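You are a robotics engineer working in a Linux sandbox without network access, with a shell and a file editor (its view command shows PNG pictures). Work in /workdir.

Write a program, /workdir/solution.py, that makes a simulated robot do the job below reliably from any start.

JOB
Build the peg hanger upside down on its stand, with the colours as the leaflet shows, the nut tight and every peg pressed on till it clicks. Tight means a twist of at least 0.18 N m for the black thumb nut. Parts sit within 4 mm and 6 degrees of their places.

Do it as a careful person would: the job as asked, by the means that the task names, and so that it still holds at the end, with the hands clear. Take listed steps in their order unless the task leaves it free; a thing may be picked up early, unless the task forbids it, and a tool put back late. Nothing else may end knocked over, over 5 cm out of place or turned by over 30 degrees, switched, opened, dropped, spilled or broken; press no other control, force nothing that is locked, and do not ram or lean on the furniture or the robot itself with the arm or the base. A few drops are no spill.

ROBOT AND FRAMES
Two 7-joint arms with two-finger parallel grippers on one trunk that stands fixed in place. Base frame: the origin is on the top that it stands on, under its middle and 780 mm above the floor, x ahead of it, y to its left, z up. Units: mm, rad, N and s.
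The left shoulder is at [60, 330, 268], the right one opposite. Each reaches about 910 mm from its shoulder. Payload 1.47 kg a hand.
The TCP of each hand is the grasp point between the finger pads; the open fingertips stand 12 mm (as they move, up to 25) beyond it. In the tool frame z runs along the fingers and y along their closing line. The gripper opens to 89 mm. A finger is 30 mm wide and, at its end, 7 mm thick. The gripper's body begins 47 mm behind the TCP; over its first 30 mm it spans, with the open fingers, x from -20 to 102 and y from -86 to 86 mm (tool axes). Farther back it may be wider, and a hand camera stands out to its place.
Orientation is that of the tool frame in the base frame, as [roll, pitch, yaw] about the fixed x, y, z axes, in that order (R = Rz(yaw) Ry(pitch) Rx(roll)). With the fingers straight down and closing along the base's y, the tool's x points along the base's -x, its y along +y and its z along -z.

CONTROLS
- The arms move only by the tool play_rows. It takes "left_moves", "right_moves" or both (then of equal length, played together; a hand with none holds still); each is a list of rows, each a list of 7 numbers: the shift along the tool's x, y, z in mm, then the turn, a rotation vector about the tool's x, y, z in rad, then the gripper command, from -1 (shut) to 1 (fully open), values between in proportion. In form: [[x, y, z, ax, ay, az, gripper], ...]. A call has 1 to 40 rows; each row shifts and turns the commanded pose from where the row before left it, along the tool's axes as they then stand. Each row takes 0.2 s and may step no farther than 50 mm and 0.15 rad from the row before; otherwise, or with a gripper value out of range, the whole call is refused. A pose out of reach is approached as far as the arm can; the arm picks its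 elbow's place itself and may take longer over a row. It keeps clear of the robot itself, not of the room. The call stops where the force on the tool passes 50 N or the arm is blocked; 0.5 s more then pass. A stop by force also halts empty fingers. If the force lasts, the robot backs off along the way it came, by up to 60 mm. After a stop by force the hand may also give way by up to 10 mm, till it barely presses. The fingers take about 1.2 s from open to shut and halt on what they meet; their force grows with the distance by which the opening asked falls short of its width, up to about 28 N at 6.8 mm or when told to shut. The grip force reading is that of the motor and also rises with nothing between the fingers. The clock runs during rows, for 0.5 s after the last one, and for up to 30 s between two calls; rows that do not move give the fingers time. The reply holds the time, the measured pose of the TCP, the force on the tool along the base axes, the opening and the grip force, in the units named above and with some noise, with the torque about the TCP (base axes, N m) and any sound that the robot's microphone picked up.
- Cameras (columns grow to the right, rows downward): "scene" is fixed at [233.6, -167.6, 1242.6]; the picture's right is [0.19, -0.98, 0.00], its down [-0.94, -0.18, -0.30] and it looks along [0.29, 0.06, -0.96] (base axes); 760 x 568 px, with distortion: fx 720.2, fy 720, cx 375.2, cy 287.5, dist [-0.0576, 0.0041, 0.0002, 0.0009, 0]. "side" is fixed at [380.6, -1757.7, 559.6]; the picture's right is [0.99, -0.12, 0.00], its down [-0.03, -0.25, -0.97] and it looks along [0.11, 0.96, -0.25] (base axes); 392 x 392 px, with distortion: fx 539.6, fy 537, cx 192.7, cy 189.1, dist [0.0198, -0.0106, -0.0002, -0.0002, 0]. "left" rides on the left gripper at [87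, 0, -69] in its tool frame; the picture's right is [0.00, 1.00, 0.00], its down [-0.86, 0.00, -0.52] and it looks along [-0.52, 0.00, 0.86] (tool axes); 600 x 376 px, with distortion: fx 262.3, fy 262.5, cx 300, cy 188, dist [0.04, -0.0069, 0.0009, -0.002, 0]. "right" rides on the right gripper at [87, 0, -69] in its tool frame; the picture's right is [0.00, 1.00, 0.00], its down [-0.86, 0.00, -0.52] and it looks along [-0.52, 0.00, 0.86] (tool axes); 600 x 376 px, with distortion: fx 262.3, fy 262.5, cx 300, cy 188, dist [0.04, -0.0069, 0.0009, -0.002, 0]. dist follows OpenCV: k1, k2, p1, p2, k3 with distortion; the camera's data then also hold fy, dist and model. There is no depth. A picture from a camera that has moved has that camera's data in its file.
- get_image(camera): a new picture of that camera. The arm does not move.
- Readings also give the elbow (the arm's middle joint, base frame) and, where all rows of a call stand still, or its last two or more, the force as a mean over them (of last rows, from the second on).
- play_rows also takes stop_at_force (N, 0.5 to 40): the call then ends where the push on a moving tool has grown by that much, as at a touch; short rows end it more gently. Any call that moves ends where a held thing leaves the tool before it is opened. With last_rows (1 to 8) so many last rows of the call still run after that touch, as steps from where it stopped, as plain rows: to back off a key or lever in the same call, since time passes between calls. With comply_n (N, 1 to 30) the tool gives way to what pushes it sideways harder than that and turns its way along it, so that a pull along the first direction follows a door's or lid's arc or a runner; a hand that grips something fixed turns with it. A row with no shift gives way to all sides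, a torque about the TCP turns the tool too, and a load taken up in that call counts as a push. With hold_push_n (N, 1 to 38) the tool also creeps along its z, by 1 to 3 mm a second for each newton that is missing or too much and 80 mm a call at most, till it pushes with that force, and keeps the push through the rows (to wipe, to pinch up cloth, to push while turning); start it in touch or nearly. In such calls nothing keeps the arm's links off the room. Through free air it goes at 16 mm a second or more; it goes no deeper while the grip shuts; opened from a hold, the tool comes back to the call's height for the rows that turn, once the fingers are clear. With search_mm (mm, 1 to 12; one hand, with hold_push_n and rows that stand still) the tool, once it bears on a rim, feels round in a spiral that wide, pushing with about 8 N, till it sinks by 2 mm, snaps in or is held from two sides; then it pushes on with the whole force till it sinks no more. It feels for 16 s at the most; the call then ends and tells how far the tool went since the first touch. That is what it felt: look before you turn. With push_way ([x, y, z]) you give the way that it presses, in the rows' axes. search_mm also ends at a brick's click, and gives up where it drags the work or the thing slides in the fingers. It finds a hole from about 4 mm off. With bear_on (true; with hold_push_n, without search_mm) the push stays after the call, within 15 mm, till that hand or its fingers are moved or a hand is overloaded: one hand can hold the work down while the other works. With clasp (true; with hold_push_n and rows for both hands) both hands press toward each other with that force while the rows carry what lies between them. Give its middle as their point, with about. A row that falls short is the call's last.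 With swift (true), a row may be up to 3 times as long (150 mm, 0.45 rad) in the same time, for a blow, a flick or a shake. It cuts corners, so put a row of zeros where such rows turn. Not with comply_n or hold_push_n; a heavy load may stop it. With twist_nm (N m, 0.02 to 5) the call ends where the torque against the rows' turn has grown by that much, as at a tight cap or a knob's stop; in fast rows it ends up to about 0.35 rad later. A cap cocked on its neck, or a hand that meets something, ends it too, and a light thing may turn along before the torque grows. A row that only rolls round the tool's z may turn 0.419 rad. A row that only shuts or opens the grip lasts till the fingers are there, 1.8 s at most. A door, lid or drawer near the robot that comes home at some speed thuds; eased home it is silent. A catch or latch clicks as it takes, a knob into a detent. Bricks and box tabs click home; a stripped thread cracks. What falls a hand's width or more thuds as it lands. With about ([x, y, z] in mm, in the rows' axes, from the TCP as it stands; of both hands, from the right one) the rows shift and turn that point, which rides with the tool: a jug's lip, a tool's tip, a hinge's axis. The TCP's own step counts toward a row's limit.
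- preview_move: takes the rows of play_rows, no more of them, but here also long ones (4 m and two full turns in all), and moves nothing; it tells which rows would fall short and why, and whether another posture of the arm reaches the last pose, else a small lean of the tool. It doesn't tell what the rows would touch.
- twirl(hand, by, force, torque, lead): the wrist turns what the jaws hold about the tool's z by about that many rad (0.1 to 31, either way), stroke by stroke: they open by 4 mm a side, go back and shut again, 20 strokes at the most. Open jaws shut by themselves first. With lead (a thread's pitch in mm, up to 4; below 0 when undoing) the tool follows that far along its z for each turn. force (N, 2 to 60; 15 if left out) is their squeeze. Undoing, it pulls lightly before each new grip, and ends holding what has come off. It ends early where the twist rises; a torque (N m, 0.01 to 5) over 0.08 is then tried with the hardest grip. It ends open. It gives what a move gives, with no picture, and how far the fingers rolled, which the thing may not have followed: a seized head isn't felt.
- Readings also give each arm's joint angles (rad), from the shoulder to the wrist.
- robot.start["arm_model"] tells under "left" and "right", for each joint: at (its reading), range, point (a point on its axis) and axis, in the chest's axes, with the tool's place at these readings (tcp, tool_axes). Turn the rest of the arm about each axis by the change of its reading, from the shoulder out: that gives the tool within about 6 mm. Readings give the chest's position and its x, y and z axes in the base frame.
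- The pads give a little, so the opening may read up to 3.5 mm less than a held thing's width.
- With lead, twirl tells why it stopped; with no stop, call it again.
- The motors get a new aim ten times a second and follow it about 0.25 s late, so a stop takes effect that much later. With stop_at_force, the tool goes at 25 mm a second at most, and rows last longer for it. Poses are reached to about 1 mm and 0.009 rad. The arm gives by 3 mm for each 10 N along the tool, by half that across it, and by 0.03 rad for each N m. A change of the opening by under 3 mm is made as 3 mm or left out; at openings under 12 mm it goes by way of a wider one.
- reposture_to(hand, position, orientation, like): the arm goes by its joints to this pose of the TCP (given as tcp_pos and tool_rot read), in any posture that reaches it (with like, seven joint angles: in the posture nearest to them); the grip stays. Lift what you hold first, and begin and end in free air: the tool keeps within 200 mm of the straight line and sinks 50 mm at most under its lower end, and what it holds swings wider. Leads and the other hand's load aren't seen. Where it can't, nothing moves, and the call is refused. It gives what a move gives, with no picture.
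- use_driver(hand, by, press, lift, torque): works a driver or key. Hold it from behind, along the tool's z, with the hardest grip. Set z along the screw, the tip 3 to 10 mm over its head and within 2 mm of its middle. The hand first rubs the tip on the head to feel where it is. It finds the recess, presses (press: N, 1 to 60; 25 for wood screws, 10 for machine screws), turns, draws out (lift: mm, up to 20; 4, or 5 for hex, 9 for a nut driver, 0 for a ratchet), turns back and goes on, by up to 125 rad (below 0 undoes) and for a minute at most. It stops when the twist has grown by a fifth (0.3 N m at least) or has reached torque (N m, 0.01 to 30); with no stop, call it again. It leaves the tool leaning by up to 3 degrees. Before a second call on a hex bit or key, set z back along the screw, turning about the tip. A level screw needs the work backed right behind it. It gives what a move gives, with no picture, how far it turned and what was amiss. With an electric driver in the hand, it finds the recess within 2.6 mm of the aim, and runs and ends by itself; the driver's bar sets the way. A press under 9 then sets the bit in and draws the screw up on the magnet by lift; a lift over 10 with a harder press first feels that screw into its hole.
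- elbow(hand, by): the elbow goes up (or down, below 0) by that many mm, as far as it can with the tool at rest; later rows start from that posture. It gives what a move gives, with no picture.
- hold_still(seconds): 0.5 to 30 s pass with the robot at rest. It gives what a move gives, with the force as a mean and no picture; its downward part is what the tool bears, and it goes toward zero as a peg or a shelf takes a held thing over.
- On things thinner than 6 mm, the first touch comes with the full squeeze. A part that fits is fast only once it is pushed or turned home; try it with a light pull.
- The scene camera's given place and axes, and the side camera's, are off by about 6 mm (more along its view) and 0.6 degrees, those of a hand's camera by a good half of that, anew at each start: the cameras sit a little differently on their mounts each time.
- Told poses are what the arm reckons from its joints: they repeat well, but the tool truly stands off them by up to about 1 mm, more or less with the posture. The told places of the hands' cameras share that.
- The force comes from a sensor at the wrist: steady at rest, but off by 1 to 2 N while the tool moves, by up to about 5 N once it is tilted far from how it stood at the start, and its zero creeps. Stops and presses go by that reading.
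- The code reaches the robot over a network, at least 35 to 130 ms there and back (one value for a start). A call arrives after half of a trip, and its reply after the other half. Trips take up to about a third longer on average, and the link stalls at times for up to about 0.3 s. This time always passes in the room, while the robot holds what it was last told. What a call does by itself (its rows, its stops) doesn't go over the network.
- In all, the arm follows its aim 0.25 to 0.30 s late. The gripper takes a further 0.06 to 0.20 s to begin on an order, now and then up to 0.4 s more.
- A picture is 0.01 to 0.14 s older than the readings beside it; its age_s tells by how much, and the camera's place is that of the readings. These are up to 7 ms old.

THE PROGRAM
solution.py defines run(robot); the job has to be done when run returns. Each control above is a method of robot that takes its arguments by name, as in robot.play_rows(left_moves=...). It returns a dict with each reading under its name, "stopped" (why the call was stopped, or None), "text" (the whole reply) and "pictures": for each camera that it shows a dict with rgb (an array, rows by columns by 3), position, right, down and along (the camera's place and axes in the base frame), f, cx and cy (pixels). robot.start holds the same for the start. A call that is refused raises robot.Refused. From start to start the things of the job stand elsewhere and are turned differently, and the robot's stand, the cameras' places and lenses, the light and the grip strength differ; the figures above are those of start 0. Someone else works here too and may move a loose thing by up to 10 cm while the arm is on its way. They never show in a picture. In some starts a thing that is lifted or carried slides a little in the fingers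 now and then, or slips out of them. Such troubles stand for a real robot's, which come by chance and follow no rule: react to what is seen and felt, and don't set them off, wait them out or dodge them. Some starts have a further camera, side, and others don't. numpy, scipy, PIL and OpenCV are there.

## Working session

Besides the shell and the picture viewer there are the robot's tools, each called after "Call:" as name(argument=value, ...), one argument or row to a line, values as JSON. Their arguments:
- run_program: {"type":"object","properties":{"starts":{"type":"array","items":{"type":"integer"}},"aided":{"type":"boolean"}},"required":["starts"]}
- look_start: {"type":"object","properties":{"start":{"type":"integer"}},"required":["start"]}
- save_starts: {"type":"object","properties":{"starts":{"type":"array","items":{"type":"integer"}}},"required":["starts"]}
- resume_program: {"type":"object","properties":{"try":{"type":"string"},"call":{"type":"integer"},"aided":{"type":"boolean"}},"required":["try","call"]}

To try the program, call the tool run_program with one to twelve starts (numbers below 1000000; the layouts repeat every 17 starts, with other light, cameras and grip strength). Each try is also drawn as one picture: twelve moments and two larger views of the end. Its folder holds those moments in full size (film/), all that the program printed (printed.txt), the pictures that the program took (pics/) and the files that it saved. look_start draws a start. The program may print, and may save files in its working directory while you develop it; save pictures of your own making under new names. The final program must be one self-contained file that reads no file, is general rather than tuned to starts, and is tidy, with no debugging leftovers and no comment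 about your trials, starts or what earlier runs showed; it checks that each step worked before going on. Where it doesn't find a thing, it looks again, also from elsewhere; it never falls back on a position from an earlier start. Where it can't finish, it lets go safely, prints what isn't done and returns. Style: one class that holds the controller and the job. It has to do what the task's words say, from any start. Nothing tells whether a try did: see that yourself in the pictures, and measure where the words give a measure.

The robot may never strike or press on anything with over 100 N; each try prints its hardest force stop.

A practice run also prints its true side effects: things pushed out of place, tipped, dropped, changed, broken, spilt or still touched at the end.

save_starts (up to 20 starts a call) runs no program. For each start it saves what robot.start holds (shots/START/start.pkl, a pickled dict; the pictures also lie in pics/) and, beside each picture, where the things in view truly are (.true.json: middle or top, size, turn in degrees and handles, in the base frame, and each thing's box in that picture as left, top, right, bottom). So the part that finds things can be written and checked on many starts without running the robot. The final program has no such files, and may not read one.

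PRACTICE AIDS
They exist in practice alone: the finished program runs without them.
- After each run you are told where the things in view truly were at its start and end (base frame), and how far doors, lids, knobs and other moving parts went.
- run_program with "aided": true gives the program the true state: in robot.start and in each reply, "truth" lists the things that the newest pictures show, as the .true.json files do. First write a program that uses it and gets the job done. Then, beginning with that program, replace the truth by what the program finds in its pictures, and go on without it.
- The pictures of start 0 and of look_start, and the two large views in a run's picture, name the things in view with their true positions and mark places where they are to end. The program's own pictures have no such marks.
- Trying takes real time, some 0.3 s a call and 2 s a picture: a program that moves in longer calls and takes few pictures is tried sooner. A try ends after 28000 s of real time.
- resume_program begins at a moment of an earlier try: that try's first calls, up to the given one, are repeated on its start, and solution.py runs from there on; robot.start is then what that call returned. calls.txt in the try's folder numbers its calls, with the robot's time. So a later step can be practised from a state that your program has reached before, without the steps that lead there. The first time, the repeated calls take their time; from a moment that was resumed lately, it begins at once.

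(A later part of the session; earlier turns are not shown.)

```bash
cd /workdir; sed -n 420,830p solution.py
```

```text
            tones = self.tones_at(view, carry(self.stand, BOARD_FIELD))
            if len(tones) > len(BOARD_FIELD) / 10:
                self.wood[camera] = np.median(tones, axis=0)
        view.tone -= self.wood.get(camera, 0)
        return view

    @staticmethod
    def camera(view, mount_error=None):
        if view.hand is None:
            return view.pose
        return view.pose @ (view.hand.mount_error if mount_error is None else mount_error)

    def project(self, view, points, mount_error=None):
        camera = self.camera(view, mount_error)
        local = (points - camera[:3, 3]) @ camera[:3, :3]
        x, y = np.moveaxis(local[..., :2] / np.maximum(local[..., 2:], 1.0), -1, 0)
        k1, k2, p1, p2 = view.lens[:4]
        square = np.minimum(x * x + y * y, 3.0)
        gain = 1 + k1 * square + k2 * square ** 2 + 2 * p1 * y + 2 * p2 * x
        return np.stack([x * gain + p2 * square, y * gain + p1 * square], -1) * view.focus + view.centre

    @staticmethod
    def sample(image, pixels):
        columns, rows = np.moveaxis(np.clip(pixels, -10, 5000).astype(np.float32), -1, 0)
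        return cv2.remap(image, columns, rows, cv2.INTER_LINEAR, borderMode=cv2.BORDER_REPLICATE)

    def in_sight(self, view, points, blocks=()):
        pixels = self.project(view, points)
        seen = ((pixels > 4) & (pixels < np.array(view.rgb.shape[1::-1]) - 5)).all(1)
        seen[seen] = ~hidden(self.camera(view)[:3, 3], points[seen], view.fingers + list(blocks))
        return seen

    def tones_at(self, view, points):
        return self.sample(view.tone, self.project(view, points[None]))[0, self.in_sight(view, points)]

    def paint(self, views, points, colour, blocks=()):
        """How much each point of a grid shows the colour, and whether any view sees it."""
        total, weights = np.zeros((2,) + points.shape[:2], np.float32)
        for view in views:
            seen = self.in_sight(view, points.reshape(-1, 3), blocks).reshape(points.shape[:2])
            weight = seen * (300 / norm(points - view.pose[:3, 3], axis=2)) ** 3
            total += weight * COLOURS[colour](*cv2.split(self.sample(view.tone, self.project(view, points))))
            weights += weight
        return total / (weights + 1e-9), weights > 0

    def search(self, views, plane, xs, ys, colour, footprint, heights=(0,), yaws=(0,), blocks=(), step=2.0):
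        """Places on a plane where the colour fills the footprint but not its surroundings, best first."""
        x, y = np.meshgrid(np.arange(*xs, step), np.arange(*ys, step))
        layers = [self.paint(views, carry(plane, np.dstack([x, y, np.full_like(x, z)])), colour, blocks)
                  for z in heights]
        seen = np.any([layer[1] for layer in layers], axis=0).astype(np.float32)
        shown = np.min([np.where(layer[1], layer[0], 1) for layer in layers], axis=0) * seen
        length, width, radius = footprint
        span = np.arange(-((length + 6 * step) // step), (length + 6 * step) // step + 1) * step
        offsets = np.dstack(np.meshgrid(span, span))
        scores = []
        for yaw in yaws:
            beyond = abs(offsets @ spin(yaw)[:2, :2]) - (length - radius, width - radius)
            distance = norm(np.maximum(beyond, 0), axis=2) + np.minimum(beyond.max(2), 0) - radius
            (inside, inside_seen), (around, around_seen) = (
                [cv2.filter2D(image, -1, np.float32(mask / mask.sum()), borderType=cv2.BORDER_CONSTANT)
                 for image in (shown, seen)]
                for mask in (distance < -step / 2, (distance > 2 * step) & (distance < 5 * step)))
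            scores.append(inside / np.maximum(inside_seen, 0.7) - around / np.maximum(around_seen, 0.3))
        best, yaw_index = np.max(scores, axis=0), np.argmax(scores, axis=0)
        places = []
        while len(places) < 12 and best.max() > 0.25:
            at = np.unravel_index(best.argmax(), best.shape)
            place = frame((x[at], y[at], 0), yaws[yaw_index[at]] * Z)
            places.append(plane @ place)
            local = abs(carry(inverse(place), np.dstack([x, y, 0 * x])))
            best[(local[..., 0] < length + 8) & (local[..., 1] < width + 5)] = 0
        return places

    def outline(self, view, pose, shape, blocks):
        """The points in sight on a convex shape's outline, with their pixels and outward normals."""
        local = carry(inverse(self.camera(view)) @ pose, shape)
        if local[:, 2].min() < 15:
            return None
        flat = np.float32(local[:, :2] / local[:, 2:] * view.focus)
        ring = cv2.convexHull(flat, returnPoints=False)[:, 0]
        ring = np.append(ring, ring[0])
        along = np.append(0, np.cumsum(norm(np.diff(flat[ring], axis=0), axis=1)))
        stops = np.linspace(0, along[-1], int(np.clip(along[-1] / 3, 10, 160)), endpoint=False)
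        before, points, after = (
            np.stack([np.interp((stops + shift) % along[-1], along, axis) for axis in shape[ring].T], 1)
            for shift in (-1.5, 0, 1.5))
        first, pixels, last = (self.project(view, carry(pose, row)) for row in (before, points, after))
        keep = (unit(pixels - first) * unit(last - pixels)).sum(1) > 0.75
        keep &= self.in_sight(view, carry(pose, points), blocks)
        return (points[keep], pixels[keep], unit(last - first)[keep, ::-1] * (1, -1)) if keep.any() else None

    def edges(self, view, pixels, normals, colour, reach):
        """Where on each normal the edge of that colour lies, and how clear it is."""
        steps = np.arange(-reach - 3, reach + 3.1, 0.5)
        line = pixels[:, None] + normals[:, None] * steps[:, None]
        aside = (normals[:, ::-1] * (1, -1))[:, None]
        rgb, tone = (sum(self.sample(image, line + k * aside) for k in (-1, 0, 1)) / 3
                     for image in (view.rgb, view.tone))
        logs = np.log(rgb + 12)
        score = ramp(norm(logs[:, 4:-8] - logs[:, 8:-4], axis=2), 0.02, 0.8) ** 0.7
        if colour:
            share = COLOURS[colour](*cv2.split(tone))
            inner, outer = (share[:, :-12] + share[:, 3:-9]) / 2, (share[:, 9:-3] + share[:, 12:]) / 2
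            score = 0.7 * (inner - outer) + 0.4 * score * inner * (inner > outer)
        best = (score * (1 - 0.4 * (steps[6:-6] / reach) ** 2)).argmax(1)
        rows = np.arange(len(best))
        light = (rgb[rows[:, None], best[:, None] + np.arange(2, 11)] / 100) ** 2
        slope = np.einsum('nkc,nc->nk', np.diff(light, axis=1), light[:, -1] - light[:, 0])
        slope = np.maximum(slope - 0.4 * slope.max(1, keepdims=True), 0) + 1e-9
        offsets = steps[best + 6] + slope @ np.arange(-1.75, 2, 0.5) / slope.sum(1)
        return pixels + normals * offsets[:, None], ramp(score[rows, best], 0.12, 0.4)

    def align(self, views, outlines, pose, spread, reaches=(8, 5, 3, 2), blocks=(), calibrate=False):
        """Move a body until its outlines lie on the edges in the views.

        spread is how far each of its shifts and turns may be off, reaches how many pixels each round
        looks for edges. With calibrate, the error of the hand camera's mount is fitted as well.
        The result tells which share of the outlines was confirmed, in all and shape by shape.
        """
        edge_blur, mount_spread = 0.4, (6, 6, 6, 0.012, 0.012, 0.012) if calibrate else ()
        spread = np.concatenate([spread, mount_spread, [edge_blur]])
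        state, fit = np.zeros(len(spread)), SimpleNamespace(pose=pose, support=0.0, count=0, shares={})

        def poses(values):
            values = values * spread
            return pose @ frame(values[:3], values[3:6]), frame(values[6:9], values[9:12]) if calibrate else None

        def misses(values):
            body, mount_error = poses(values)
            return edge_blur * values[-1] + np.concatenate([
                ((self.project(view, carry(body, points), mount_error) - found) * normals).sum(1)
                for view, points, found, normals in matches])

        for reach in reaches:
            matches, clarity, owners = [], [], []
            for view, (index, (shape, colour)) in itertools.product(views, enumerate(outlines)):
                line = self.outline(view, fit.pose, shape, blocks)
                if line:
                    points, pixels, normals = line
                    found, clear = self.edges(view, pixels, normals, colour, reach)
                    matches.append((view, points, found, normals))
                    clarity += list(clear)
                    owners += [index] * len(clear)
            if not matches:
                break
            miss, clarity, change = misses(state), np.array(clarity), np.zeros(len(state))
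            slopes = np.stack([misses(state + 1e-3 * step) - miss for step in np.eye(len(state))], 1) * 1e3
            for scale in np.geomspace(reach, max(0.2 * reach, 0.8), 6):
                weighted = slopes.T * 0.3 * clarity / (1 + ((miss + slopes @ change) / scale) ** 2) ** 2
                change = -np.linalg.solve(weighted @ slopes + np.eye(len(state)), weighted @ miss + state)
            state += change
            fit.pose, mount = poses(state)
            if calibrate:
                self.hand.mount_error = mount
            good = (abs(miss + slopes @ change) < 1.3) & (clarity > 0.3)
            fit.support, fit.count = good.mean(), good.sum()
            fit.shares = {index: good[np.equal(owners, index)].mean() for index in set(owners)}
        return fit

    # Finding things

    def fixed_blocks(self, but=None):
        """The stand, the leaflet and what is built so far."""
        blocks = list(carry(self.stand, STAND)) + list(carry(self.hub, HUB))
        if self.leaflet is not None:
            blocks += list(carry(self.leaflet, [SHEET, LEAFLET_PROP]))
        return blocks + self.blocks_of(without(self.built, but))

    @staticmethod
    def blocks_of(parts):
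        return [corners for part in parts for corners in carry(part.pose, PARTS[part.name].blocks)]

    def load_blocks(self):
        return list(carry(self.tool @ self.held.grip, PARTS[self.held.name].blocks)) if self.held else []

    def guess_stands(self, view):
        """Discs of the hub's size that are greener than their surroundings and lie amid a plain board, best first."""
        def board_score(pose):
            field, border = (self.tones_at(view, carry(pose, points)) for points in (BOARD_FIELD, BOARD_BORDER))
            inside, outside = (COLOURS['wood'](*(tones - np.median(field, axis=0)).T) for tones in (field, border))
            return inside.sum() / len(BOARD_FIELD) - outside.sum() / len(BOARD_BORDER)

        contrast = SimpleNamespace(**{**vars(view), 'tone': view.tone - cv2.blur(view.tone, (121, 121))})
        plate_level, guesses = frame((STAND_HEIGHT + BOARD_THICKNESS) * Z), []
        for place in self.search([contrast], plate_level, (100, 900), (-700, 700), 'green', (32, 32, 32), step=3.0):
            for step, count in ((6 * DEGREE, 30), (DEGREE, 4)):
                place = max((place @ spin(k * step) for k in range(-count, count + 1)), key=board_score)
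            guesses.append(place)
        return [place for place in sorted(guesses, key=board_score, reverse=True) if board_score(place) > 0.2]

    def calibrate(self, views):
        """Fit the stand's place and the camera's mount together; True if the stand is confirmed."""
        rim = self.align(views, HUB_RIM, self.stand, (20, 20, 1, 0, 0, 0), (30, 15, 8, 3), calibrate=True)
        fit = self.align(views, STAND_OUTLINES, rim.pose, (20, 20, 2, 0, 0, 0.1), (14, 8, 5, 3, 2), calibrate=True)
        self.stand, self.hub = fit.pose, fit.pose @ frame(0.5 * Z, QUARTER / 2 * Z)
        return fit.support > 0.55 and self.measure_hub(views)

    def measure_hub(self, views, blocks=()):
        """The hub has some play in its stand, so it is measured anew by its rim and ribs."""
        blocks = self.blocks_of(self.built) + list(blocks)
        rim = self.align(views, HUB_RIM, self.hub, (1.5, 1.5, 0, 0, 0, 0), (5, 3), blocks)
        fit = self.align(views, HUB_OUTLINES, rim.pose, (1, 1, 0, 0, 0, 0.03), (3, 2, 2), blocks)
        if fit.support < 0.5 or fit.count < 8:
            return False
        self.hub = fit.pose
        return True

    def find_leaflet(self, views):
        """Its foot is where paper meets the board; the sheet's outline gives the rest."""
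        blocks, half = list(carry(self.stand, STAND)), LEAFLET_WIDTH / 2
        fits = []
        for place in self.search(views, self.board, (-450, 450), (20, 260), 'paper', (half, 30, 0),
                                 yaws=np.radians(np.arange(-20, 21, 2)), blocks=blocks, step=4.0)[:4]:
            guess = place @ frame(-30 * Y, LEAFLET_SLOPE * X)
            fits.append(self.align(views, [(SHEET, 'paper')], guess, (20, 10, 10, 0.05, 0.02, 0.05),
                                   (25, 15, 8, 4, 3), blocks))
        best = max(fits, key=lambda fit: fit.count, default=None)
        if best and best.support > 0.4:
            self.leaflet = best.pose
        return self.leaflet is not None

    def read_leaflet(self, views):
        """The peg colours from the middle outward, by how far out they lie in the drawing of the finished hanger."""
        x, y = np.meshgrid(np.arange(-66, 66, 0.7), np.arange(-43, 43, 0.7))
        points, blocks = carry(self.leaflet, np.dstack([x, y + DRAWING_Y, 0 * x])), list(carry(self.stand, STAND))
        radii = {colour: [] for colour in PEG_COLOURS}
        for view in views:
            seen = self.in_sight(view, points.reshape(-1, 3), blocks).reshape(x.shape)
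            if seen.mean() > 0.7:
                logs = np.log(self.sample(view.rgb, self.project(view, points)) + 8)
                ink = logs - cv2.morphologyEx(logs, cv2.MORPH_CLOSE, np.ones((35, 35)))
                red, blue = ink[..., 0] - ink[..., 1], ink[..., 2] - ink[..., 1]
                for colour, hue in zip(PEG_COLOURS, INK_HUES):
                    match = seen & (abs(wrap(np.arctan2(blue, red) - hue)) < 24 * DEGREE)
                    strength = cv2.erode(np.hypot(red, blue) * match, np.ones((3, 3)))
                    radii[colour] += list(np.hypot(x, y)[strength > max(0.2, 0.6 * strength.max())])
        if min(map(len, radii.values())) < 25:
            return None
        radii = {colour: np.median(values) for colour, values in radii.items()}
        return sorted(radii, key=radii.get) if np.diff(sorted(radii.values())).min() > 3 else None

    def on_board(self, pose):
        x, y, _ = carry(inverse(self.board), pose[:3, 3])
        return BOARD_X[0] < x < BOARD_X[1] and BOARD_Y[0] < y < BOARD_Y[1]

    def rested(self, name, attitude, middle):
        """The part in that attitude with its middle over that point, resting on the board or the table."""
        outline, centre = carry(attitude, PARTS[name].rough[0][0]), carry(attitude, PARTS[name].height / 2 * Z)
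        ground = self.board[2, 3] - (0 if self.on_board(frame(middle)) else BOARD_THICKNESS)
        return shifted(attitude, (*(middle - centre)[:2], ground - outline[:, 2].min()))

    def settle(self, name, rough, views, blocks):
        """The part fitted closely to a rough pose, lying level or else propped on an edge."""
        model = model_of(name, rough)
        corners, turning = model.rough[0][0], np.array(model.turning)

        def fine_fit(pose, spread):
            fit = self.align(views, model.fine, pose, spread, (5, 4, 3, 2, 2), blocks)
            confirmed = (fit.support + np.mean(list(fit.shares.values()) or [0])) / 2 * (fit.count > 14)
            sunk = -gap(carry(fit.pose, model.blocks), carry(self.board, GROUND))
            return fit.pose, confirmed - 0.3 * ramp(sunk, 3.5, 6)

        up = np.eye(3)[abs(rough[2, :3]).argmax()]
        leaning = rough[:3, :3] @ up * np.sign(rough[2, :3] @ up)
        level = frame(turn=unit(np.cross(leaning, Z)) * np.arccos(min(leaning[2], 1))) @ rough
        level = self.rested(name, level, carry(rough, model.height / 2 * Z))
        pose, score = fine_fit(level, (*(3 - 2.3 * up), *(turning * up)))
        score += 0.06
        rise = (carry(rough, corners) - carry(level, corners))[:, 2]
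        if score < 1 and (rise.max() > 4 or np.ptp(rise) > 6):
            pose, score = max((pose, score), fine_fit(rough, (3, 3, 3, *turning)), key=lambda fit: fit[1])
        return SimpleNamespace(name=name, pose=pose, score=score, views=views)

    def socket_step(self, pose, views, blocks):
        """How sharply the shade changes where the round socket of a lying peg meets its leaves."""
        up, steps = pose[2, :3], []
        points = carry(pose, [[6 * up + aside * np.cross(up, Z) + along * Z for along in range(8, 17, 2)]
                              for aside in range(-4, 5)])
        for view in views:
            if self.in_sight(view, points.reshape(-1, 3), blocks).all():
                bends = np.diff(self.sample(view.rgb, self.project(view, points)), 2, axis=1)
                steps.append(norm(bends[:-2] + bends[1:-1] + bends[2:], axis=2).max(1).mean() / 3)
        return np.mean(steps or [15])

    def examine(self, name, guess, views, blocks):
        """The part near the guess, the right way round; None if it is not there."""
        rough = self.align(views, PARTS[name].rough, guess, (6, 6, 6, *PARTS[name].turning), (10, 7, 5, 3), blocks)
        if rough.support < 0.4:
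            return None
        lying_peg = name in PEG_COLOURS and lies(rough.pose)
        twins = PEG_TWINS if lying_peg else UPRIGHT + [spin(np.pi)] * (name == 'arm')
        parts = [self.settle(name, rough.pose @ twin, views, blocks) for twin in twins]
        for part in parts if lying_peg else ():
            here, there = (self.socket_step(pose, views, blocks) for pose in (part.pose, part.pose @ END_FOR_END))
            part.score -= 0.3 * max(there - here, 0) / (there + here)
        best = max(parts, key=lambda part: part.score)
        return best if best.score > LEAST_SCORE else None

    def mirages_like(self, part):
        """How often a find has proved false at that spot or, for one beside the board, anywhere beside it."""
        return sum(apart(part.pose, pose) < 20 or not (self.on_board(part.pose) or self.on_board(pose))
                   for name, pose in self.mirages if name == part.name)

    def trust(self, part):
        """A part's score, less for what it has in common with a mere pattern on the table."""
        return part.score - 0.15 * (len(part.views) == 1) - 0.1 * lies(part.pose) - 0.1 * (not self.on_board(part.pose))

    def find(self, name, views, near=None, rise=0):
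        """Note the loose parts of that name that lie so high over the board, and forget those that are gone."""
        model, wanted = PARTS[name], self.unbuilt(name)
        others = [part for part in self.loose if part.name != name]
        blocks = self.fixed_blocks() + self.blocks_of(others)
        xs, ys = np.add(BOARD_X, (-110, 110)), np.add(BOARD_Y, (-50, 110))
        if near is not None:
            xs, ys = (value + np.array([-190, 190]) for value in carry(inverse(self.board), near[:3, 3])[:2])

        def showing(pose):
            close = sorted(views, key=lambda view: apart(view.pose, pose))
            return [view for view in close if self.in_sight(view, carry(pose, [10 * Z]), blocks)[0]][:4]

        def examined(guess, place):
            part = self.examine(name, guess, showing(place), blocks)
            if part:
                part.score -= 0.15 * (not self.on_board(part.pose)) + 0.1 * self.mirages_like(part)
            return part

        found = [part if rise or not showing(part.pose) else examined(part.pose, part.pose)
                 for part in self.loose if part.name == name]
        for heights, footprint, attitudes in model.looks:
            if sum(part.score > 0.9 for part in filter(None, found)) >= wanted:
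                break
            yaws = np.radians(np.arange(0, 180, 4)) if footprint[0] > footprint[1] else (0,)
            places = self.search(views, shifted(self.board, rise * Z), xs, ys, model.colour, footprint, heights, yaws,
                                 blocks)
            parts = [examined(shifted(self.rested(name, place @ attitude, place[:3, 3]), rise * Z), place)
                     for place in places[:wanted + 4] for attitude in attitudes]
            parts, found = sorted(filter(None, found + parts), key=lambda part: -part.score), []
            for part in parts:
                room = gap(self.blocks_of([part]), self.fixed_blocks() + self.blocks_of(found))
                if part.score > LEAST_SCORE and room > -4:
                    found.append(part)
        self.loose = others + sorted(filter(None, found), key=self.trust, reverse=True)[:wanted]

    @staticmethod
    def misfit(name, first, second):
        """How far a part's corners lie apart in two poses."""
        corners = PARTS[name].blocks[0]
        return norm(carry(first, corners) - carry(second, corners), axis=1).max()

    def fit_in_hand(self, view, grip, spread, reaches):
        """The held part's fit in the tool frame; it can only shift and turn between the pads."""
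        pads = frame(15 * Z)
        in_pads = inverse(pads) @ grip
        outlines = [(carry(in_pads, shape), colour) for shape, colour in model_of(self.held.name, self.held.pose).fine]
        fit = self.align([view], outlines, view.tool @ pads, (spread, 0.5, spread, 0.004, spread / 40, 0.004), reaches)
        fit.pose = inverse(view.tool) @ fit.pose @ in_pads
        return fit

    def measure_grip(self, view):
        """Follow a slide in the fingers; False if a peg is not recognised there any more.

        From so close, only the change since the grip can be trusted. A peg may have sunk a long way.
        """
        part, peg, down = self.held, self.held.name in PEG_COLOURS, -view.tool[2, :3] * (1, 0, 1)
        kept, *slides = (self.fit_in_hand(view, shifted(part.seen_grip, depth * down), 0.4, (3, 2, 2))
                         for depth in (np.arange(0, 21, 1.5) if peg else (0,)))
        slides.append(self.fit_in_hand(view, part.seen_grip, 4, (14, 9, 5, 3, 2)))
        slid = max(slides, key=lambda fit: fit.support * fit.count)
        clear = slid.support > 0.55 or slid.count > 50
        if clear and slid.support > kept.support + 0.15 and slid.count > kept.count + 12:
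            part.grip, part.seen_grip = slid.pose @ inverse(part.seen_grip) @ part.grip, slid.pose
        return clear or kept.support > 0.55 or not peg

    def fit_built(self, part, guess, views, spread, reaches):
        """The fit of a part of the hanger; None if it is not seen near the guess."""
        blocks = self.blocks_of(without(self.built, part)) + list(carry(self.hub, HUB[-1:])) + self.load_blocks()
        fit = self.align(views, PARTS[part.name].fine, guess, spread, reaches, blocks)
        return fit if fit.support > 0.5 and fit.count > 14 else None

    def measure_built(self, part, views, spread=(1.5, 1.5, 0.3, 0, 0, 0.02), reaches=(6, 4, 3, 2, 2)):
        """Follow a part of the hanger, which may have shifted a little, with the pegs that it bears."""
        fit = self.fit_built(part, part.pose, views, spread, reaches)
        if fit:
            part.pose = fit.pose
            for peg in self.pegs_on(part):
                peg.pose = self.place_of(peg.seat)
        return bool(fit)

    def on_seat(self, part):
        """The pose of a built part with its hole exactly over its seat, turned as it was last seen."""
        place, hole = self.place_of(part.seat), frame(ARM_HOLE * X * (part.name == 'arm'))
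        return place @ hole @ spin(heading(part.pose[:, 0]) - heading(place[:, 0])) @ inverse(hole)

    def measure_hanger(self, views):
        """Once the nut is tight the hanger is one body, which can turn and shift a little in the stand."""
        outlines = [(carry(inverse(self.hub) @ self.on_seat(arm), shape), colour)
                    for arm in self.built_parts('arm') for shape, colour in PARTS['arm'].fine]
        blocks = self.blocks_of(part for part in self.built if part.name != 'arm')
        centred = shifted(self.hub, (self.stand - self.hub)[:3, 3] * (1, 1, 0))
        turned = self.align(views, outlines, centred, (0, 0, 0, 0, 0, 0.04), (12, 8, 5), blocks)
        fit = self.align(views, outlines, turned.pose, (1, 1, 0, 0, 0, 0.02), (4, 3, 2), blocks)
        if fit.support > 0.4:
            change, self.hub = fit.pose @ inverse(self.hub), fit.pose
            for part in self.built:
                part.pose = change @ part.pose

    def measure_seat(self, seat, view):
        return self.measure_built(seat.on, [view]) if seat.on else self.measure_hub([view], self.load_blocks())

    def sits(self, part, views):
```

```bash
cd /workdir; sed -n 830,1270p solution.py
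```

```text
    def sits(self, part, views):
        """Whether a part is seen to lie level with its hole over its seat; a clamped one is sought there first."""
        if self.tight and part.seated:
            part.pose = self.on_seat(part)
            if self.measure_built(part, views, (0.5, 0.5, 0.3, 0, 0, 0.02), (4, 3, 2)):
                return True
        place, hole = self.place_of(part.seat), frame(ARM_HOLE * X * (part.name == 'arm'))
        fit = self.fit_built(part, self.on_seat(part), views, (3, 3, 2, 0.01, 0.03, 0.05), (10, 7, 5, 3, 2, 2))
        if fit is None:
            return False
        corners = PARTS[part.name].blocks[0]
        height = abs(carry(fit.pose, corners) - carry(place, corners))[:, 2].max()
        if height > 3.5 or norm((fit.pose @ hole - place @ hole)[:2, 3]) > 4:
            part.pose = fit.pose
            return False
        part.pose = frame((*fit.pose[:2, 3], place[2, 3]), heading(fit.pose[:, 0]) * Z)
        self.measure_built(part, views, reaches=(3, 2))
        return True

    # Moving

    def call(self, control, **arguments):
        self.reading = getattr(self.robot, control)(**arguments)
        self.heard += ''.join(line for line in self.reading['text'].splitlines() if line.startswith('heard'))

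    def moves(self, rows):
        return {f'{self.hand.name}_moves': rows}

    def play(self, poses, step=45.0, **options):
        """Move through the poses; False if the hand was stopped or fell short, or the arm touched something."""
        rows = rows_through([self.aim, *poses, poses[-1]], self.opening, step)
        for first in range(0, len(rows), 40):
            self.call('play_rows', **self.moves(rows[first:first + 40]), **options)
            hindered = self.reading['stopped'] or 'leant on' in self.reading['text']
            if hindered or 'out of reach' in self.reading['text']:
                break
        miss = apart(self.tool, poses[-1]) + 100 * norm(turn_of(inverse(self.tool) @ poses[-1]))
        arrived = miss < 6 and not hindered
        self.aim = poses[-1] if arrived else self.tool
        return arrived

    def creep(self, goal, step=5.0, force=6.0):
        """Go slowly from where the hand truly is to the goal; False if it touches something on the way."""
        self.aim = self.tool
        return self.play([goal], step, stop_at_force=force)

    def set_opening(self, opening):
        self.opening = min(opening, FULL_OPENING)
        self.call('play_rows', **self.moves(rows_through([self.aim, self.aim], self.opening)))

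    def wrist_of(self, tool):
        """The wrist's place, counted from the shoulder."""
        along = tool[:3, 2]
        behind = tool[:3, 3] - WRIST_BEHIND * along - self.hand.shoulder
        return behind - WRIST_ASIDE * unit(behind - (behind @ along) * along)

    def forearm_at(self, tool):
        """The forearm's frame with the elbow up: it lies in the wrist, with its z along the housing."""
        wrist = self.wrist_of(tool)
        span = norm(wrist)
        corner = np.arccos(np.clip((span ** 2 + LOWER_ARM ** 2 - UPPER_ARM ** 2) / (2 * span * LOWER_ARM), -1, 1))
        slope = corner + FOREARM_KINK - np.arcsin(wrist[2] / span)
        return frame(self.hand.shoulder + wrist, heading(wrist) * Z) @ frame(turn=(slope - QUARTER) * Y)

    def limbs_at(self, tool, fingers):
        return np.concatenate([carry(tool, HAND + fingers), carry(self.forearm_at(tool), FOREARM)])

    def bearing(self, tool):
        return heading(tool[:3, 3] - self.hand.shoulder)

    def wrist_turn(self, tool):
        """Roughly the angle of the last joint, counted as on the right arm."""
        return wrap(self.bearing(tool) - yaw_and_lean(tool)[0])

    def bend_of(self, tool):
        """How far the wrist is from being stretched straight or bent over backward."""
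        backward, aside, _ = tool[:3, 2] @ self.forearm_at(tool)[:3, :3]
        return 0.9 * abs(aside) - backward

    def raised(self, tool, height):
        """The tool at that height at least, leaning inward as far as the wrist needs and outward as the reach does."""
        place, axis = frame((*tool[:2, 3], max(height, tool[2, 3]))), -spin(self.bearing(tool))[:3, 1]

        def leaning(degrees):
            return place @ frame(turn=degrees * DEGREE * axis) @ frame(-tool[:3, 3]) @ tool

        lean = 0
        while lean > -50 and self.bend_of(leaning(lean)) < 0.45:
            lean -= 2
        while lean < 44 and norm(self.wrist_of(leaning(lean))) > ARM_SPAN - 12:
            lean += 2
        return leaning(lean)

    def room_at(self, tool, obstacles):
        """The distance of the hand, with what it holds, from the obstacles."""
        load = list(carry(self.held.grip, PARTS[self.held.name].blocks)) if self.held else []
        opening = self.width if self.held else max(self.width, self.opening)
        return gap(self.limbs_at(tool, finger_blocks(opening) + load), obstacles)

    def arc_to(self, goal):
        """Poses from here round the shoulder to the goal that turn the wrist the way its range allows."""
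        def polar(tool):
            _, lean = yaw_and_lean(tool)
            radius = norm((tool[:3, 3] - self.hand.shoulder)[:2])
            return np.array([self.bearing(tool), radius, tool[2, 3], self.wrist_turn(tool), *lean])

        first, last = polar(self.aim), polar(goal)
        joint = -self.hand.side * self.read('joint angles')[6]
        first[3] = joint + wrap(first[3] - joint)
        change = last - first
        count = int(max(apart(self.aim, goal) / 38, norm([change[0] - change[3], *change[4:]]) / 0.13)) + 2
        foot = self.hand.shoulder * (1, 1, 0)
        return [frame(foot, bearing * Z) @ frame((radius, 0, height)) @ pointing_down(-turn, lean)
                for bearing, radius, height, turn, *lean in np.linspace(first, last, count)]

    def step_out(self, back=0):
        """Draw back so far along the fingers or upward; where the way up would be blocked, go sideways instead."""
        obstacles = self.obstacles()
        room = self.room_at(self.aim, obstacles)

        def tightness(step):
            way = steps_through([self.aim, step.tool, self.raised(step.tool, 220)], 12)
            lacking = (min(room + apart(pose, self.aim) / 20, 5) - self.room_at(pose, obstacles) for pose in way)
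            return 5 * max(0, *lacking) + 10 * max(0, norm(self.wrist_of(step.tool)) - ARM_SPAN)

        steps = [SimpleNamespace(cost=0, tool=backed(self.aim, back)),
                 SimpleNamespace(cost=1, tool=backed(self.aim, 0, back))]
        steps += [SimpleNamespace(cost=10 + length / 10, tool=shifted(self.aim, carry(spin(way), (length, 0, rise))))
                  for way in np.arange(12) * QUARTER / 3 for length in (20, 45, 80) for rise in (0, 30)]
        step, _ = cheapest(steps, tightness)
        if apart(step.tool, self.aim) > 1:
            self.play([step.tool], 15)

    def cross(self, goal):
        """Go up and across, at the lowest clear height, to over the goal."""
        self.step_out()
        obstacles, arc = self.obstacles(), self.arc_to(goal)

        def tightness(route):
            route.poses = [self.raised(pose, route.height) for pose in arc]
            return sum(max(22 - self.room_at(pose, obstacles), 0) for pose in route.poses)

        route, _ = cheapest([SimpleNamespace(cost=height / 100, height=height) for height in CROSSING_HEIGHTS],
                            tightness)
        arrived = self.play(route.poses[:1] + route.poses)
        self.raise_elbow()
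        return arrived and not self.flipped

    def raise_elbow(self):
        """Turns of the tool make the elbow drift aside, toward the wall and the work."""
        aside = carry(inverse(self.forearm_at(self.tool)), self.read('elbow'))[1]
        if abs(aside) > 80:
            self.call('elbow', hand=self.hand.name, by=200)

    @property
    def flipped(self):
        """Whether the wrist is bent over backward, which puts the forearm where it is not expected."""
        return self.read('joint angles')[5] < -0.3

    def motion_by(self, angles):
        """How the hand is moved from its start by those joint angles."""
        model, motion = self.robot.start['arm_model'][self.hand.name], np.eye(4)
        for point, axis, turn in zip(np.add(model['point'], self.reading['chest position']), model['axis'],
                                     angles - model['at']):
            motion = motion @ frame(point, turn * np.array(axis)) @ frame(-point)
        return motion

    def turn_joints(self, goals):
        """Take some joints, given by their index, to those angles."""
        first = np.array(self.read('joint angles'))
        last = [goals.get(index, angle) for index, angle in enumerate(first)]
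        at_start = inverse(self.motion_by(first)) @ self.tool
        self.play([self.motion_by(angles) @ at_start for angles in np.linspace(first, last, 16)])

    def ease_arm(self):
        """Hold the tool upright at an easy distance from the shoulder, with the wrist the right way round."""
        if self.flipped:
            self.step_out()
            self.play([backed(self.aim, 0, max(380 - self.aim[2, 3], 0))])
            ahead = self.read('joint angles')[0] + self.hand.side * self.bearing(self.aim)
            for goals in ({0: ahead, 5: -0.4}, {4: 0, 6: 0}, {5: 1.0}):
                self.turn_joints(goals)
        way = (self.aim[:3, 3] - self.hand.shoulder) * (1, 1, 0)
        place = self.aim[:3, 3] + unit(way) * np.clip(norm(way), 380, 600) - way
        self.cross(shifted(pointing_down(yaw_and_lean(self.aim)[0]), place))

    def travel(self, goal):
        """Go up, across and down to the goal; False if that fails or the load is lost."""
        loaded = bool(self.held)
        for attempt in range(3):
            if attempt or self.flipped:
                self.ease_arm()
            if self.cross(goal) and (np.allclose(self.aim, goal, atol=0.01) or self.creep(goal, 30, 10)):
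                return True
            if loaded and not self.still_holding():
                break
        return False

    def reach_cost(self, *poses):
        """Ask the robot whether it gets through the poses, coming from above; infinite if not."""
        arc = [self.raised(pose, 185) for pose in self.arc_to(poses[0])]
        rows = rows_through([self.aim, *arc[:-1:4], arc[-1], *poses], self.opening, 1000, 1.0)
        return np.inf if 'fall short' in self.robot.preview_move(**self.moves(rows))['text'] else 0

    def still_holding(self):
        if self.held and abs(self.width - self.held.width) > min(4, self.held.width / 2):
            print(f'The {self.held.name} part slipped out of the fingers.')
            self.held = None
        return bool(self.held)

    @property
    def rest(self):
        """Where the working hand waits, high up and clear of the work."""
        place = frame(self.hand.shoulder + REST[self.hand.name])
        return place @ pointing_down(self.bearing(place))

    def park(self):
        self.opening = FULL_OPENING
        if not self.travel(self.rest):
            raise RuntimeError(f'the {self.hand.name} hand does not get out of the way')

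    def unwind(self):
        """Close to the shoulder the first joint can swing half round, which leaves it no way toward the middle."""
        if self.hand.side * self.read('joint angles')[0] < -2 and self.cross(self.rest):
            first, _, third, *others = self.read('joint angles')
            with contextlib.suppress(self.robot.Refused):
                self.call('reposture_to', hand=self.hand.name, position=self.read('tcp_pos'),
                          orientation=self.read('tool_rot'), like=[first + third, 0, 0, *others])
            self.aim = self.tool

    def use(self, hand):
        if hand is not self.hand:
            self.park()
            self.hand = hand
            self.aim, self.opening = self.tool, self.width
        if self.flipped:
            self.ease_arm()
        self.unwind()

    def hands_for(self, pose):
        """Both hands, the nearer one first; the working hand keeps its turn where that matters little."""
        return sorted((self.left, self.right),
                      key=lambda hand: norm(pose[:3, 3] - hand.shoulder) - 80 * (hand is self.hand))

    def facing(self, pose):
        """The frame on the board under a pose, with its x pointing away from the shoulder."""
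        return frame((*pose[:2, 3], self.board[2, 3]), self.bearing(pose) * Z)

    def viewpoint(self, ground, x, y, height, yaw, pitch):
        """The tool with the camera at that place over the ground, or higher where there is no room."""
        tool = pointing_down(yaw * DEGREE, pitch * DEGREE * Y)
        tool = ground @ shifted(tool, (x, y, height) - carry(tool, self.hand.camera[:3, 3]))
        while gap(self.limbs_at(tool, finger_blocks(FULL_OPENING)), self.obstacles()) < 15:
            tool = shifted(tool, 15 * Z)
        return tool

    def view_from(self, tool):
        self.opening = FULL_OPENING
        self.travel(tool)
        return self.take_view()

    def views_over(self, ground, places):
        return [self.view_from(self.viewpoint(ground, *place)) for place in places]

    def view_down_on(self, spot):
        """A view from straight over a spot; None if the hand does not get there."""
        options = [SimpleNamespace(cost=index, tool=self.viewpoint(self.facing(spot), 0, 0, SEARCH_HEIGHT, *attitude))
                   for index, attitude in enumerate(SEARCH_ATTITUDES)]
        best, _ = cheapest(options, lambda option: self.strain(option.tool, [], self.obstacles()),
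                           lambda option: self.reach_cost(option.tool))
        return best and self.view_from(best.tool)

    # Planning

    def obstacles(self, but=None):
        if self.stand is None:
            return []
        return self.fixed_blocks(but) + self.blocks_of(without(self.loose, but)) + self.pins

    def strain(self, tool, fingers, obstacles):
        """How awkward a pose is for the room, the reach and the wrist; infinite where it cannot be taken."""
        span, turn = norm(self.wrist_of(tool)), abs(self.wrist_turn(tool))
        folded = min(span, norm(self.wrist_of(backed(tool, HOVER))))
        if span > ARM_SPAN - 5 or folded < 135 or turn > 2.9 or tool[2, 2] > -STEEP:
            return np.inf
        limbs = self.limbs_at(tool, fingers)
        if gap(limbs, carry(self.board, GROUND)) < 0.7:
            return np.inf
        way_in = [carry(backed(tool, HOVER, rise), HAND + fingers) for rise in (0, 50)]
        room = gap(np.concatenate([limbs, *way_in]), obstacles)
        failures = sum(apart(tool, failed) + 80 * norm(turn_of(inverse(tool) @ failed)) < 25
                       for failed in self.failed_poses if apart(tool, failed) < 25)
        return np.inf if room < 0.5 else 25 * failures + 60 * ramp(room, 3, 0.5) + 30 * (
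            ramp(room, 14, 2) + ramp(span, ARM_SPAN - 45, ARM_SPAN) + ramp(folded, 230, 135) + ramp(turn, 2.2, 2.9)
            + ramp(-tool[2, 2], 0.7, STEEP) + 2 * ramp(-tool[:3, 2] @ self.forearm_at(tool)[:3, 2], 0.9, 0.99))

    def grasps(self, part):
        """The ways to grip a part, with the lowest corner of the pads just over its underside."""
        model, axes = model_of(part.name, part.pose), part.pose[:3, :3]
        upright = np.argmax(abs(axes[2]))
        down = -axes[:, upright] * np.sign(axes[2, upright])
        for (point, line, width, room, cost), side, pitch in itertools.product(model.handles, (1, -1), PITCHES):
            middle, across = carry(part.pose, point), side * axes @ line
            along = unit(across[2] * across - Z)
            attitude = np.eye(4)
            attitude[:3, :3] = np.transpose([np.cross(across, along), across, along]) @ frame(turn=pitch * Y)[:3, :3]
            slant, _, steepness = down @ attitude[:3, :3]
            if abs(across[2]) > 0.45 or steepness < 0.5:
                continue
            depth = min(((carry(part.pose, model.blocks[0]) - middle) @ down).max() - 2, room)
            cost += 30 * abs(slant) + 20 * abs(across[2]) + 8 * (pitch < 0)
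            cannot_stand_it_up = attitude[:3, 2] @ axes[:, 2] > -STEEP
            cost += 120 * cannot_stand_it_up
            if part.name == 'arm':
                cost += 15 * (attitude[:3, 0] @ axes[:, 0] > 0)
            for play, lift, offset, extra in FINGER_SETTINGS:
                aside = np.clip(39 * slant * (depth < 20) + offset, -13, 13)
                beyond = min((depth - lift - 15 * abs(slant) + aside * slant) / steepness, 11)
                if beyond > -3:
                    tool = shifted(attitude, middle - carry(attitude, (aside, 0, fingertip(width) - beyond)))
                    yield SimpleNamespace(cost=cost + extra, grip=inverse(tool) @ part.pose, width=width,
                                          opening=width + play)

    def grasp_strain(self, part, grasp, obstacles):
        fingers = finger_blocks(grasp.opening, fingertip(grasp.width))
        return self.strain(part.pose @ inverse(grasp.grip), fingers, obstacles)

    def grasp_cost(self, part, more_obstacles=()):
        """The cost of the best grasp by the hand whose turn it would be."""
        obstacles = self.obstacles(but=part) + list(more_obstacles)
        working, self.hand = self.hand, self.hands_for(part.pose)[0]
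        _, cost = cheapest(list(self.grasps(part)), lambda grasp: self.grasp_strain(part, grasp, obstacles))
        self.hand = working
        return cost

    def place_of(self, seat):
        return (seat.on.pose if seat.on else self.hub) @ seat.offset

    def tool_on(self, seat, grasp):
        return shifted(self.place_of(seat), 1.5 * Z) @ inverse(grasp.grip)

    def best_seat(self, grasp, seats, obstacles, *extras):
        """The seat that suits this grip best, and its cost."""
        fingers = finger_blocks(grasp.width + 12, fingertip(grasp.width))
        return cheapest(seats, lambda seat: self.strain(self.tool_on(seat, grasp), fingers, obstacles), *extras)

    def seat_reach_cost(self, seat):
        tool = self.tool_on(seat, self.held)
        return self.reach_cost(backed(tool, LOOKOUT, PARTS[self.held.name].entry + 10), tool)

    def plan(self, part, seats=()):
        """The best grasp that the arm can reach and that, if seats are given, fits one of them."""
        obstacles = self.obstacles(but=part)

        def reach_cost(grasp):
            tool = part.pose @ inverse(grasp.grip)
            return self.reach_cost(backed(tool, HOVER), tool)

        return cheapest(list(self.grasps(part)), lambda grasp: self.grasp_strain(part, grasp, obstacles),
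                        lambda grasp: self.best_seat(grasp, seats, obstacles)[1] if seats else 0, reach_cost)[0]

    def plan_slide(self, part):
        """The best way to draw a part along the board with shut fingertips; None if there is none."""
        obstacles, blocks, fingers = self.obstacles(), np.array(self.blocks_of([part])), finger_blocks(0)
        centre, axes, half = (values[0] for values in solids(blocks))
        top = carry(part.pose, PARTS[part.name].rough[0][0])[:, 2].max()
        touches, options = [], []
        for end, yaw, pitch in itertools.product((0, 1, -1), np.arange(12) * QUARTER / 3, (0, 25, -25, 40, 55)):
            point = centre + end * (half.max() - 6) * axes[half.argmax()]
            tool = pointing_down(yaw, pitch * DEGREE * Y)
            tool = shifted(tool, (*point[:2], top) - carry(tool, (-15 * np.sign(pitch), 0, fingertip(0))))
            if top < self.stand[2, 3] and self.strain(tool, fingers, obstacles) < np.inf:
                touches.append((tool, 25 * abs(end)))
        for way, length in itertools.product(np.arange(16) * QUARTER / 4, (30, 50, 90, 130) if touches else ()):
            shift = length * spin(way)[:3, 0]
            room = gap(np.concatenate([blocks + share * shift for share in np.linspace(12 / length, 1, 12)]), obstacles)
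            if room > 1 and self.on_board(frame(centre + 1.4 * shift)):
                moved = SimpleNamespace(name=part.name, pose=shifted(part.pose, shift))
                cost = self.grasp_cost(moved) + length / 5 + 40 * ramp(room, 10, 1)
                options += [SimpleNamespace(cost=cost + extra, shift=shift, tool=tool) for tool, extra in touches]

        def strain(slide):
            return max(self.strain(shifted(slide.tool, share * slide.shift), fingers, obstacles)
                       for share in (0, 0.3, 0.6, 1))

        return cheapest(options, strain, lambda slide: self.reach_cost(
            backed(slide.tool, HOVER, 10), slide.tool, shifted(slide.tool, slide.shift)))[0]

    def spare_seats(self, part):
        """Places on the board, the best of them with room round them and clear of the hanger.

        A part that lay is stood up, or else laid down again; an arm is heeled over, with room for the lower finger.
        """
        corners, obstacles, seats = PARTS[part.name].blocks, self.obstacles(), []
        attitudes, lift = [np.eye(4)], 0
        if lies(part.pose) and part.name == 'arm':
            attitudes, lift = [frame(turn=HEEL * np.sign(part.pose[2, 1]) * X)], 4.5
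        elif lies(part.pose):
            attitudes.append(part.pose)
        turns = np.radians(range(0, 360, 30 if part.name == 'arm' else 45))
        for x, y, turn, attitude in itertools.product(range(-320, 321, 32), range(-150, 61, 30), turns, attitudes):
            place = self.rested(part.name, self.board @ spin(turn) @ attitude, carry(self.board, (x, y, 0)))
            outline = carry(inverse(self.board) @ place, corners[0])[:, :2]
            if abs(outline[:, 0]).max() < BOARD_X[1] - 15 and outline[:, 1].min() > BOARD_Y[0] + 15:
                room = gap(carry(place, corners), obstacles)
                cost = 100 - 2 * room + 150 * ramp(room, 13, 4) + apart(place, self.tool) / 20 + 300 * lies(place)
                cost += 600 * ramp(norm(outline, axis=1).min(), 175, 110)
                if room > 4:
                    on = SimpleNamespace(pose=shifted(place, lift * Z))
                    seats.append(SimpleNamespace(cost=cost, on=on, offset=np.eye(4)))
        return seats

    # Handling parts

    def find_and_confirm(self, name, views, near=None):
        """A new part that only one view shows is looked at from above too: seen endwise, it may seem to stand."""
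        known = list(self.loose)
        self.find(name, views, near)
        for part in list(self.loose):
            if len(part.views) == 1 and all(apart(part.pose, other.pose) > 10 for other in known):
                view = self.view_down_on(shifted(part.pose, 50 * unit((part.pose - self.stand)[:3, 3])))
                if view:
                    self.find(name, part.views + [view], part.pose)

    def hunt(self, name, near):
        """Look for parts of that name from one spot after another, beginning near the given pose."""
        first = np.clip(carry(inverse(self.board), near[:3, 3]), min(SEARCH_SPOTS), max(SEARCH_SPOTS))
        spots, views = [self.board @ frame(spot) for spot in (first, *SEARCH_SPOTS)], []
        for hand in self.hands_for(near):
            self.use(hand)
            for spot in sorted(spots, key=lambda spot: apart(spot, near)):
                view = self.view_down_on(spot)
                if view:
                    spots, views = without(spots, spot), views[-3:] + [view]
                    self.find_and_confirm(name, views)
                if self.missing(name) <= 0:
                    return
        views = self.views_over(self.facing(self.stand), HANGER_VIEWS)
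        for rise in (STAND_HEIGHT + 4, STAND_HEIGHT + DISC_HEIGHT, STAND_HEIGHT + NUT_HEIGHT):
            self.find(name, views, self.stand, rise)
```

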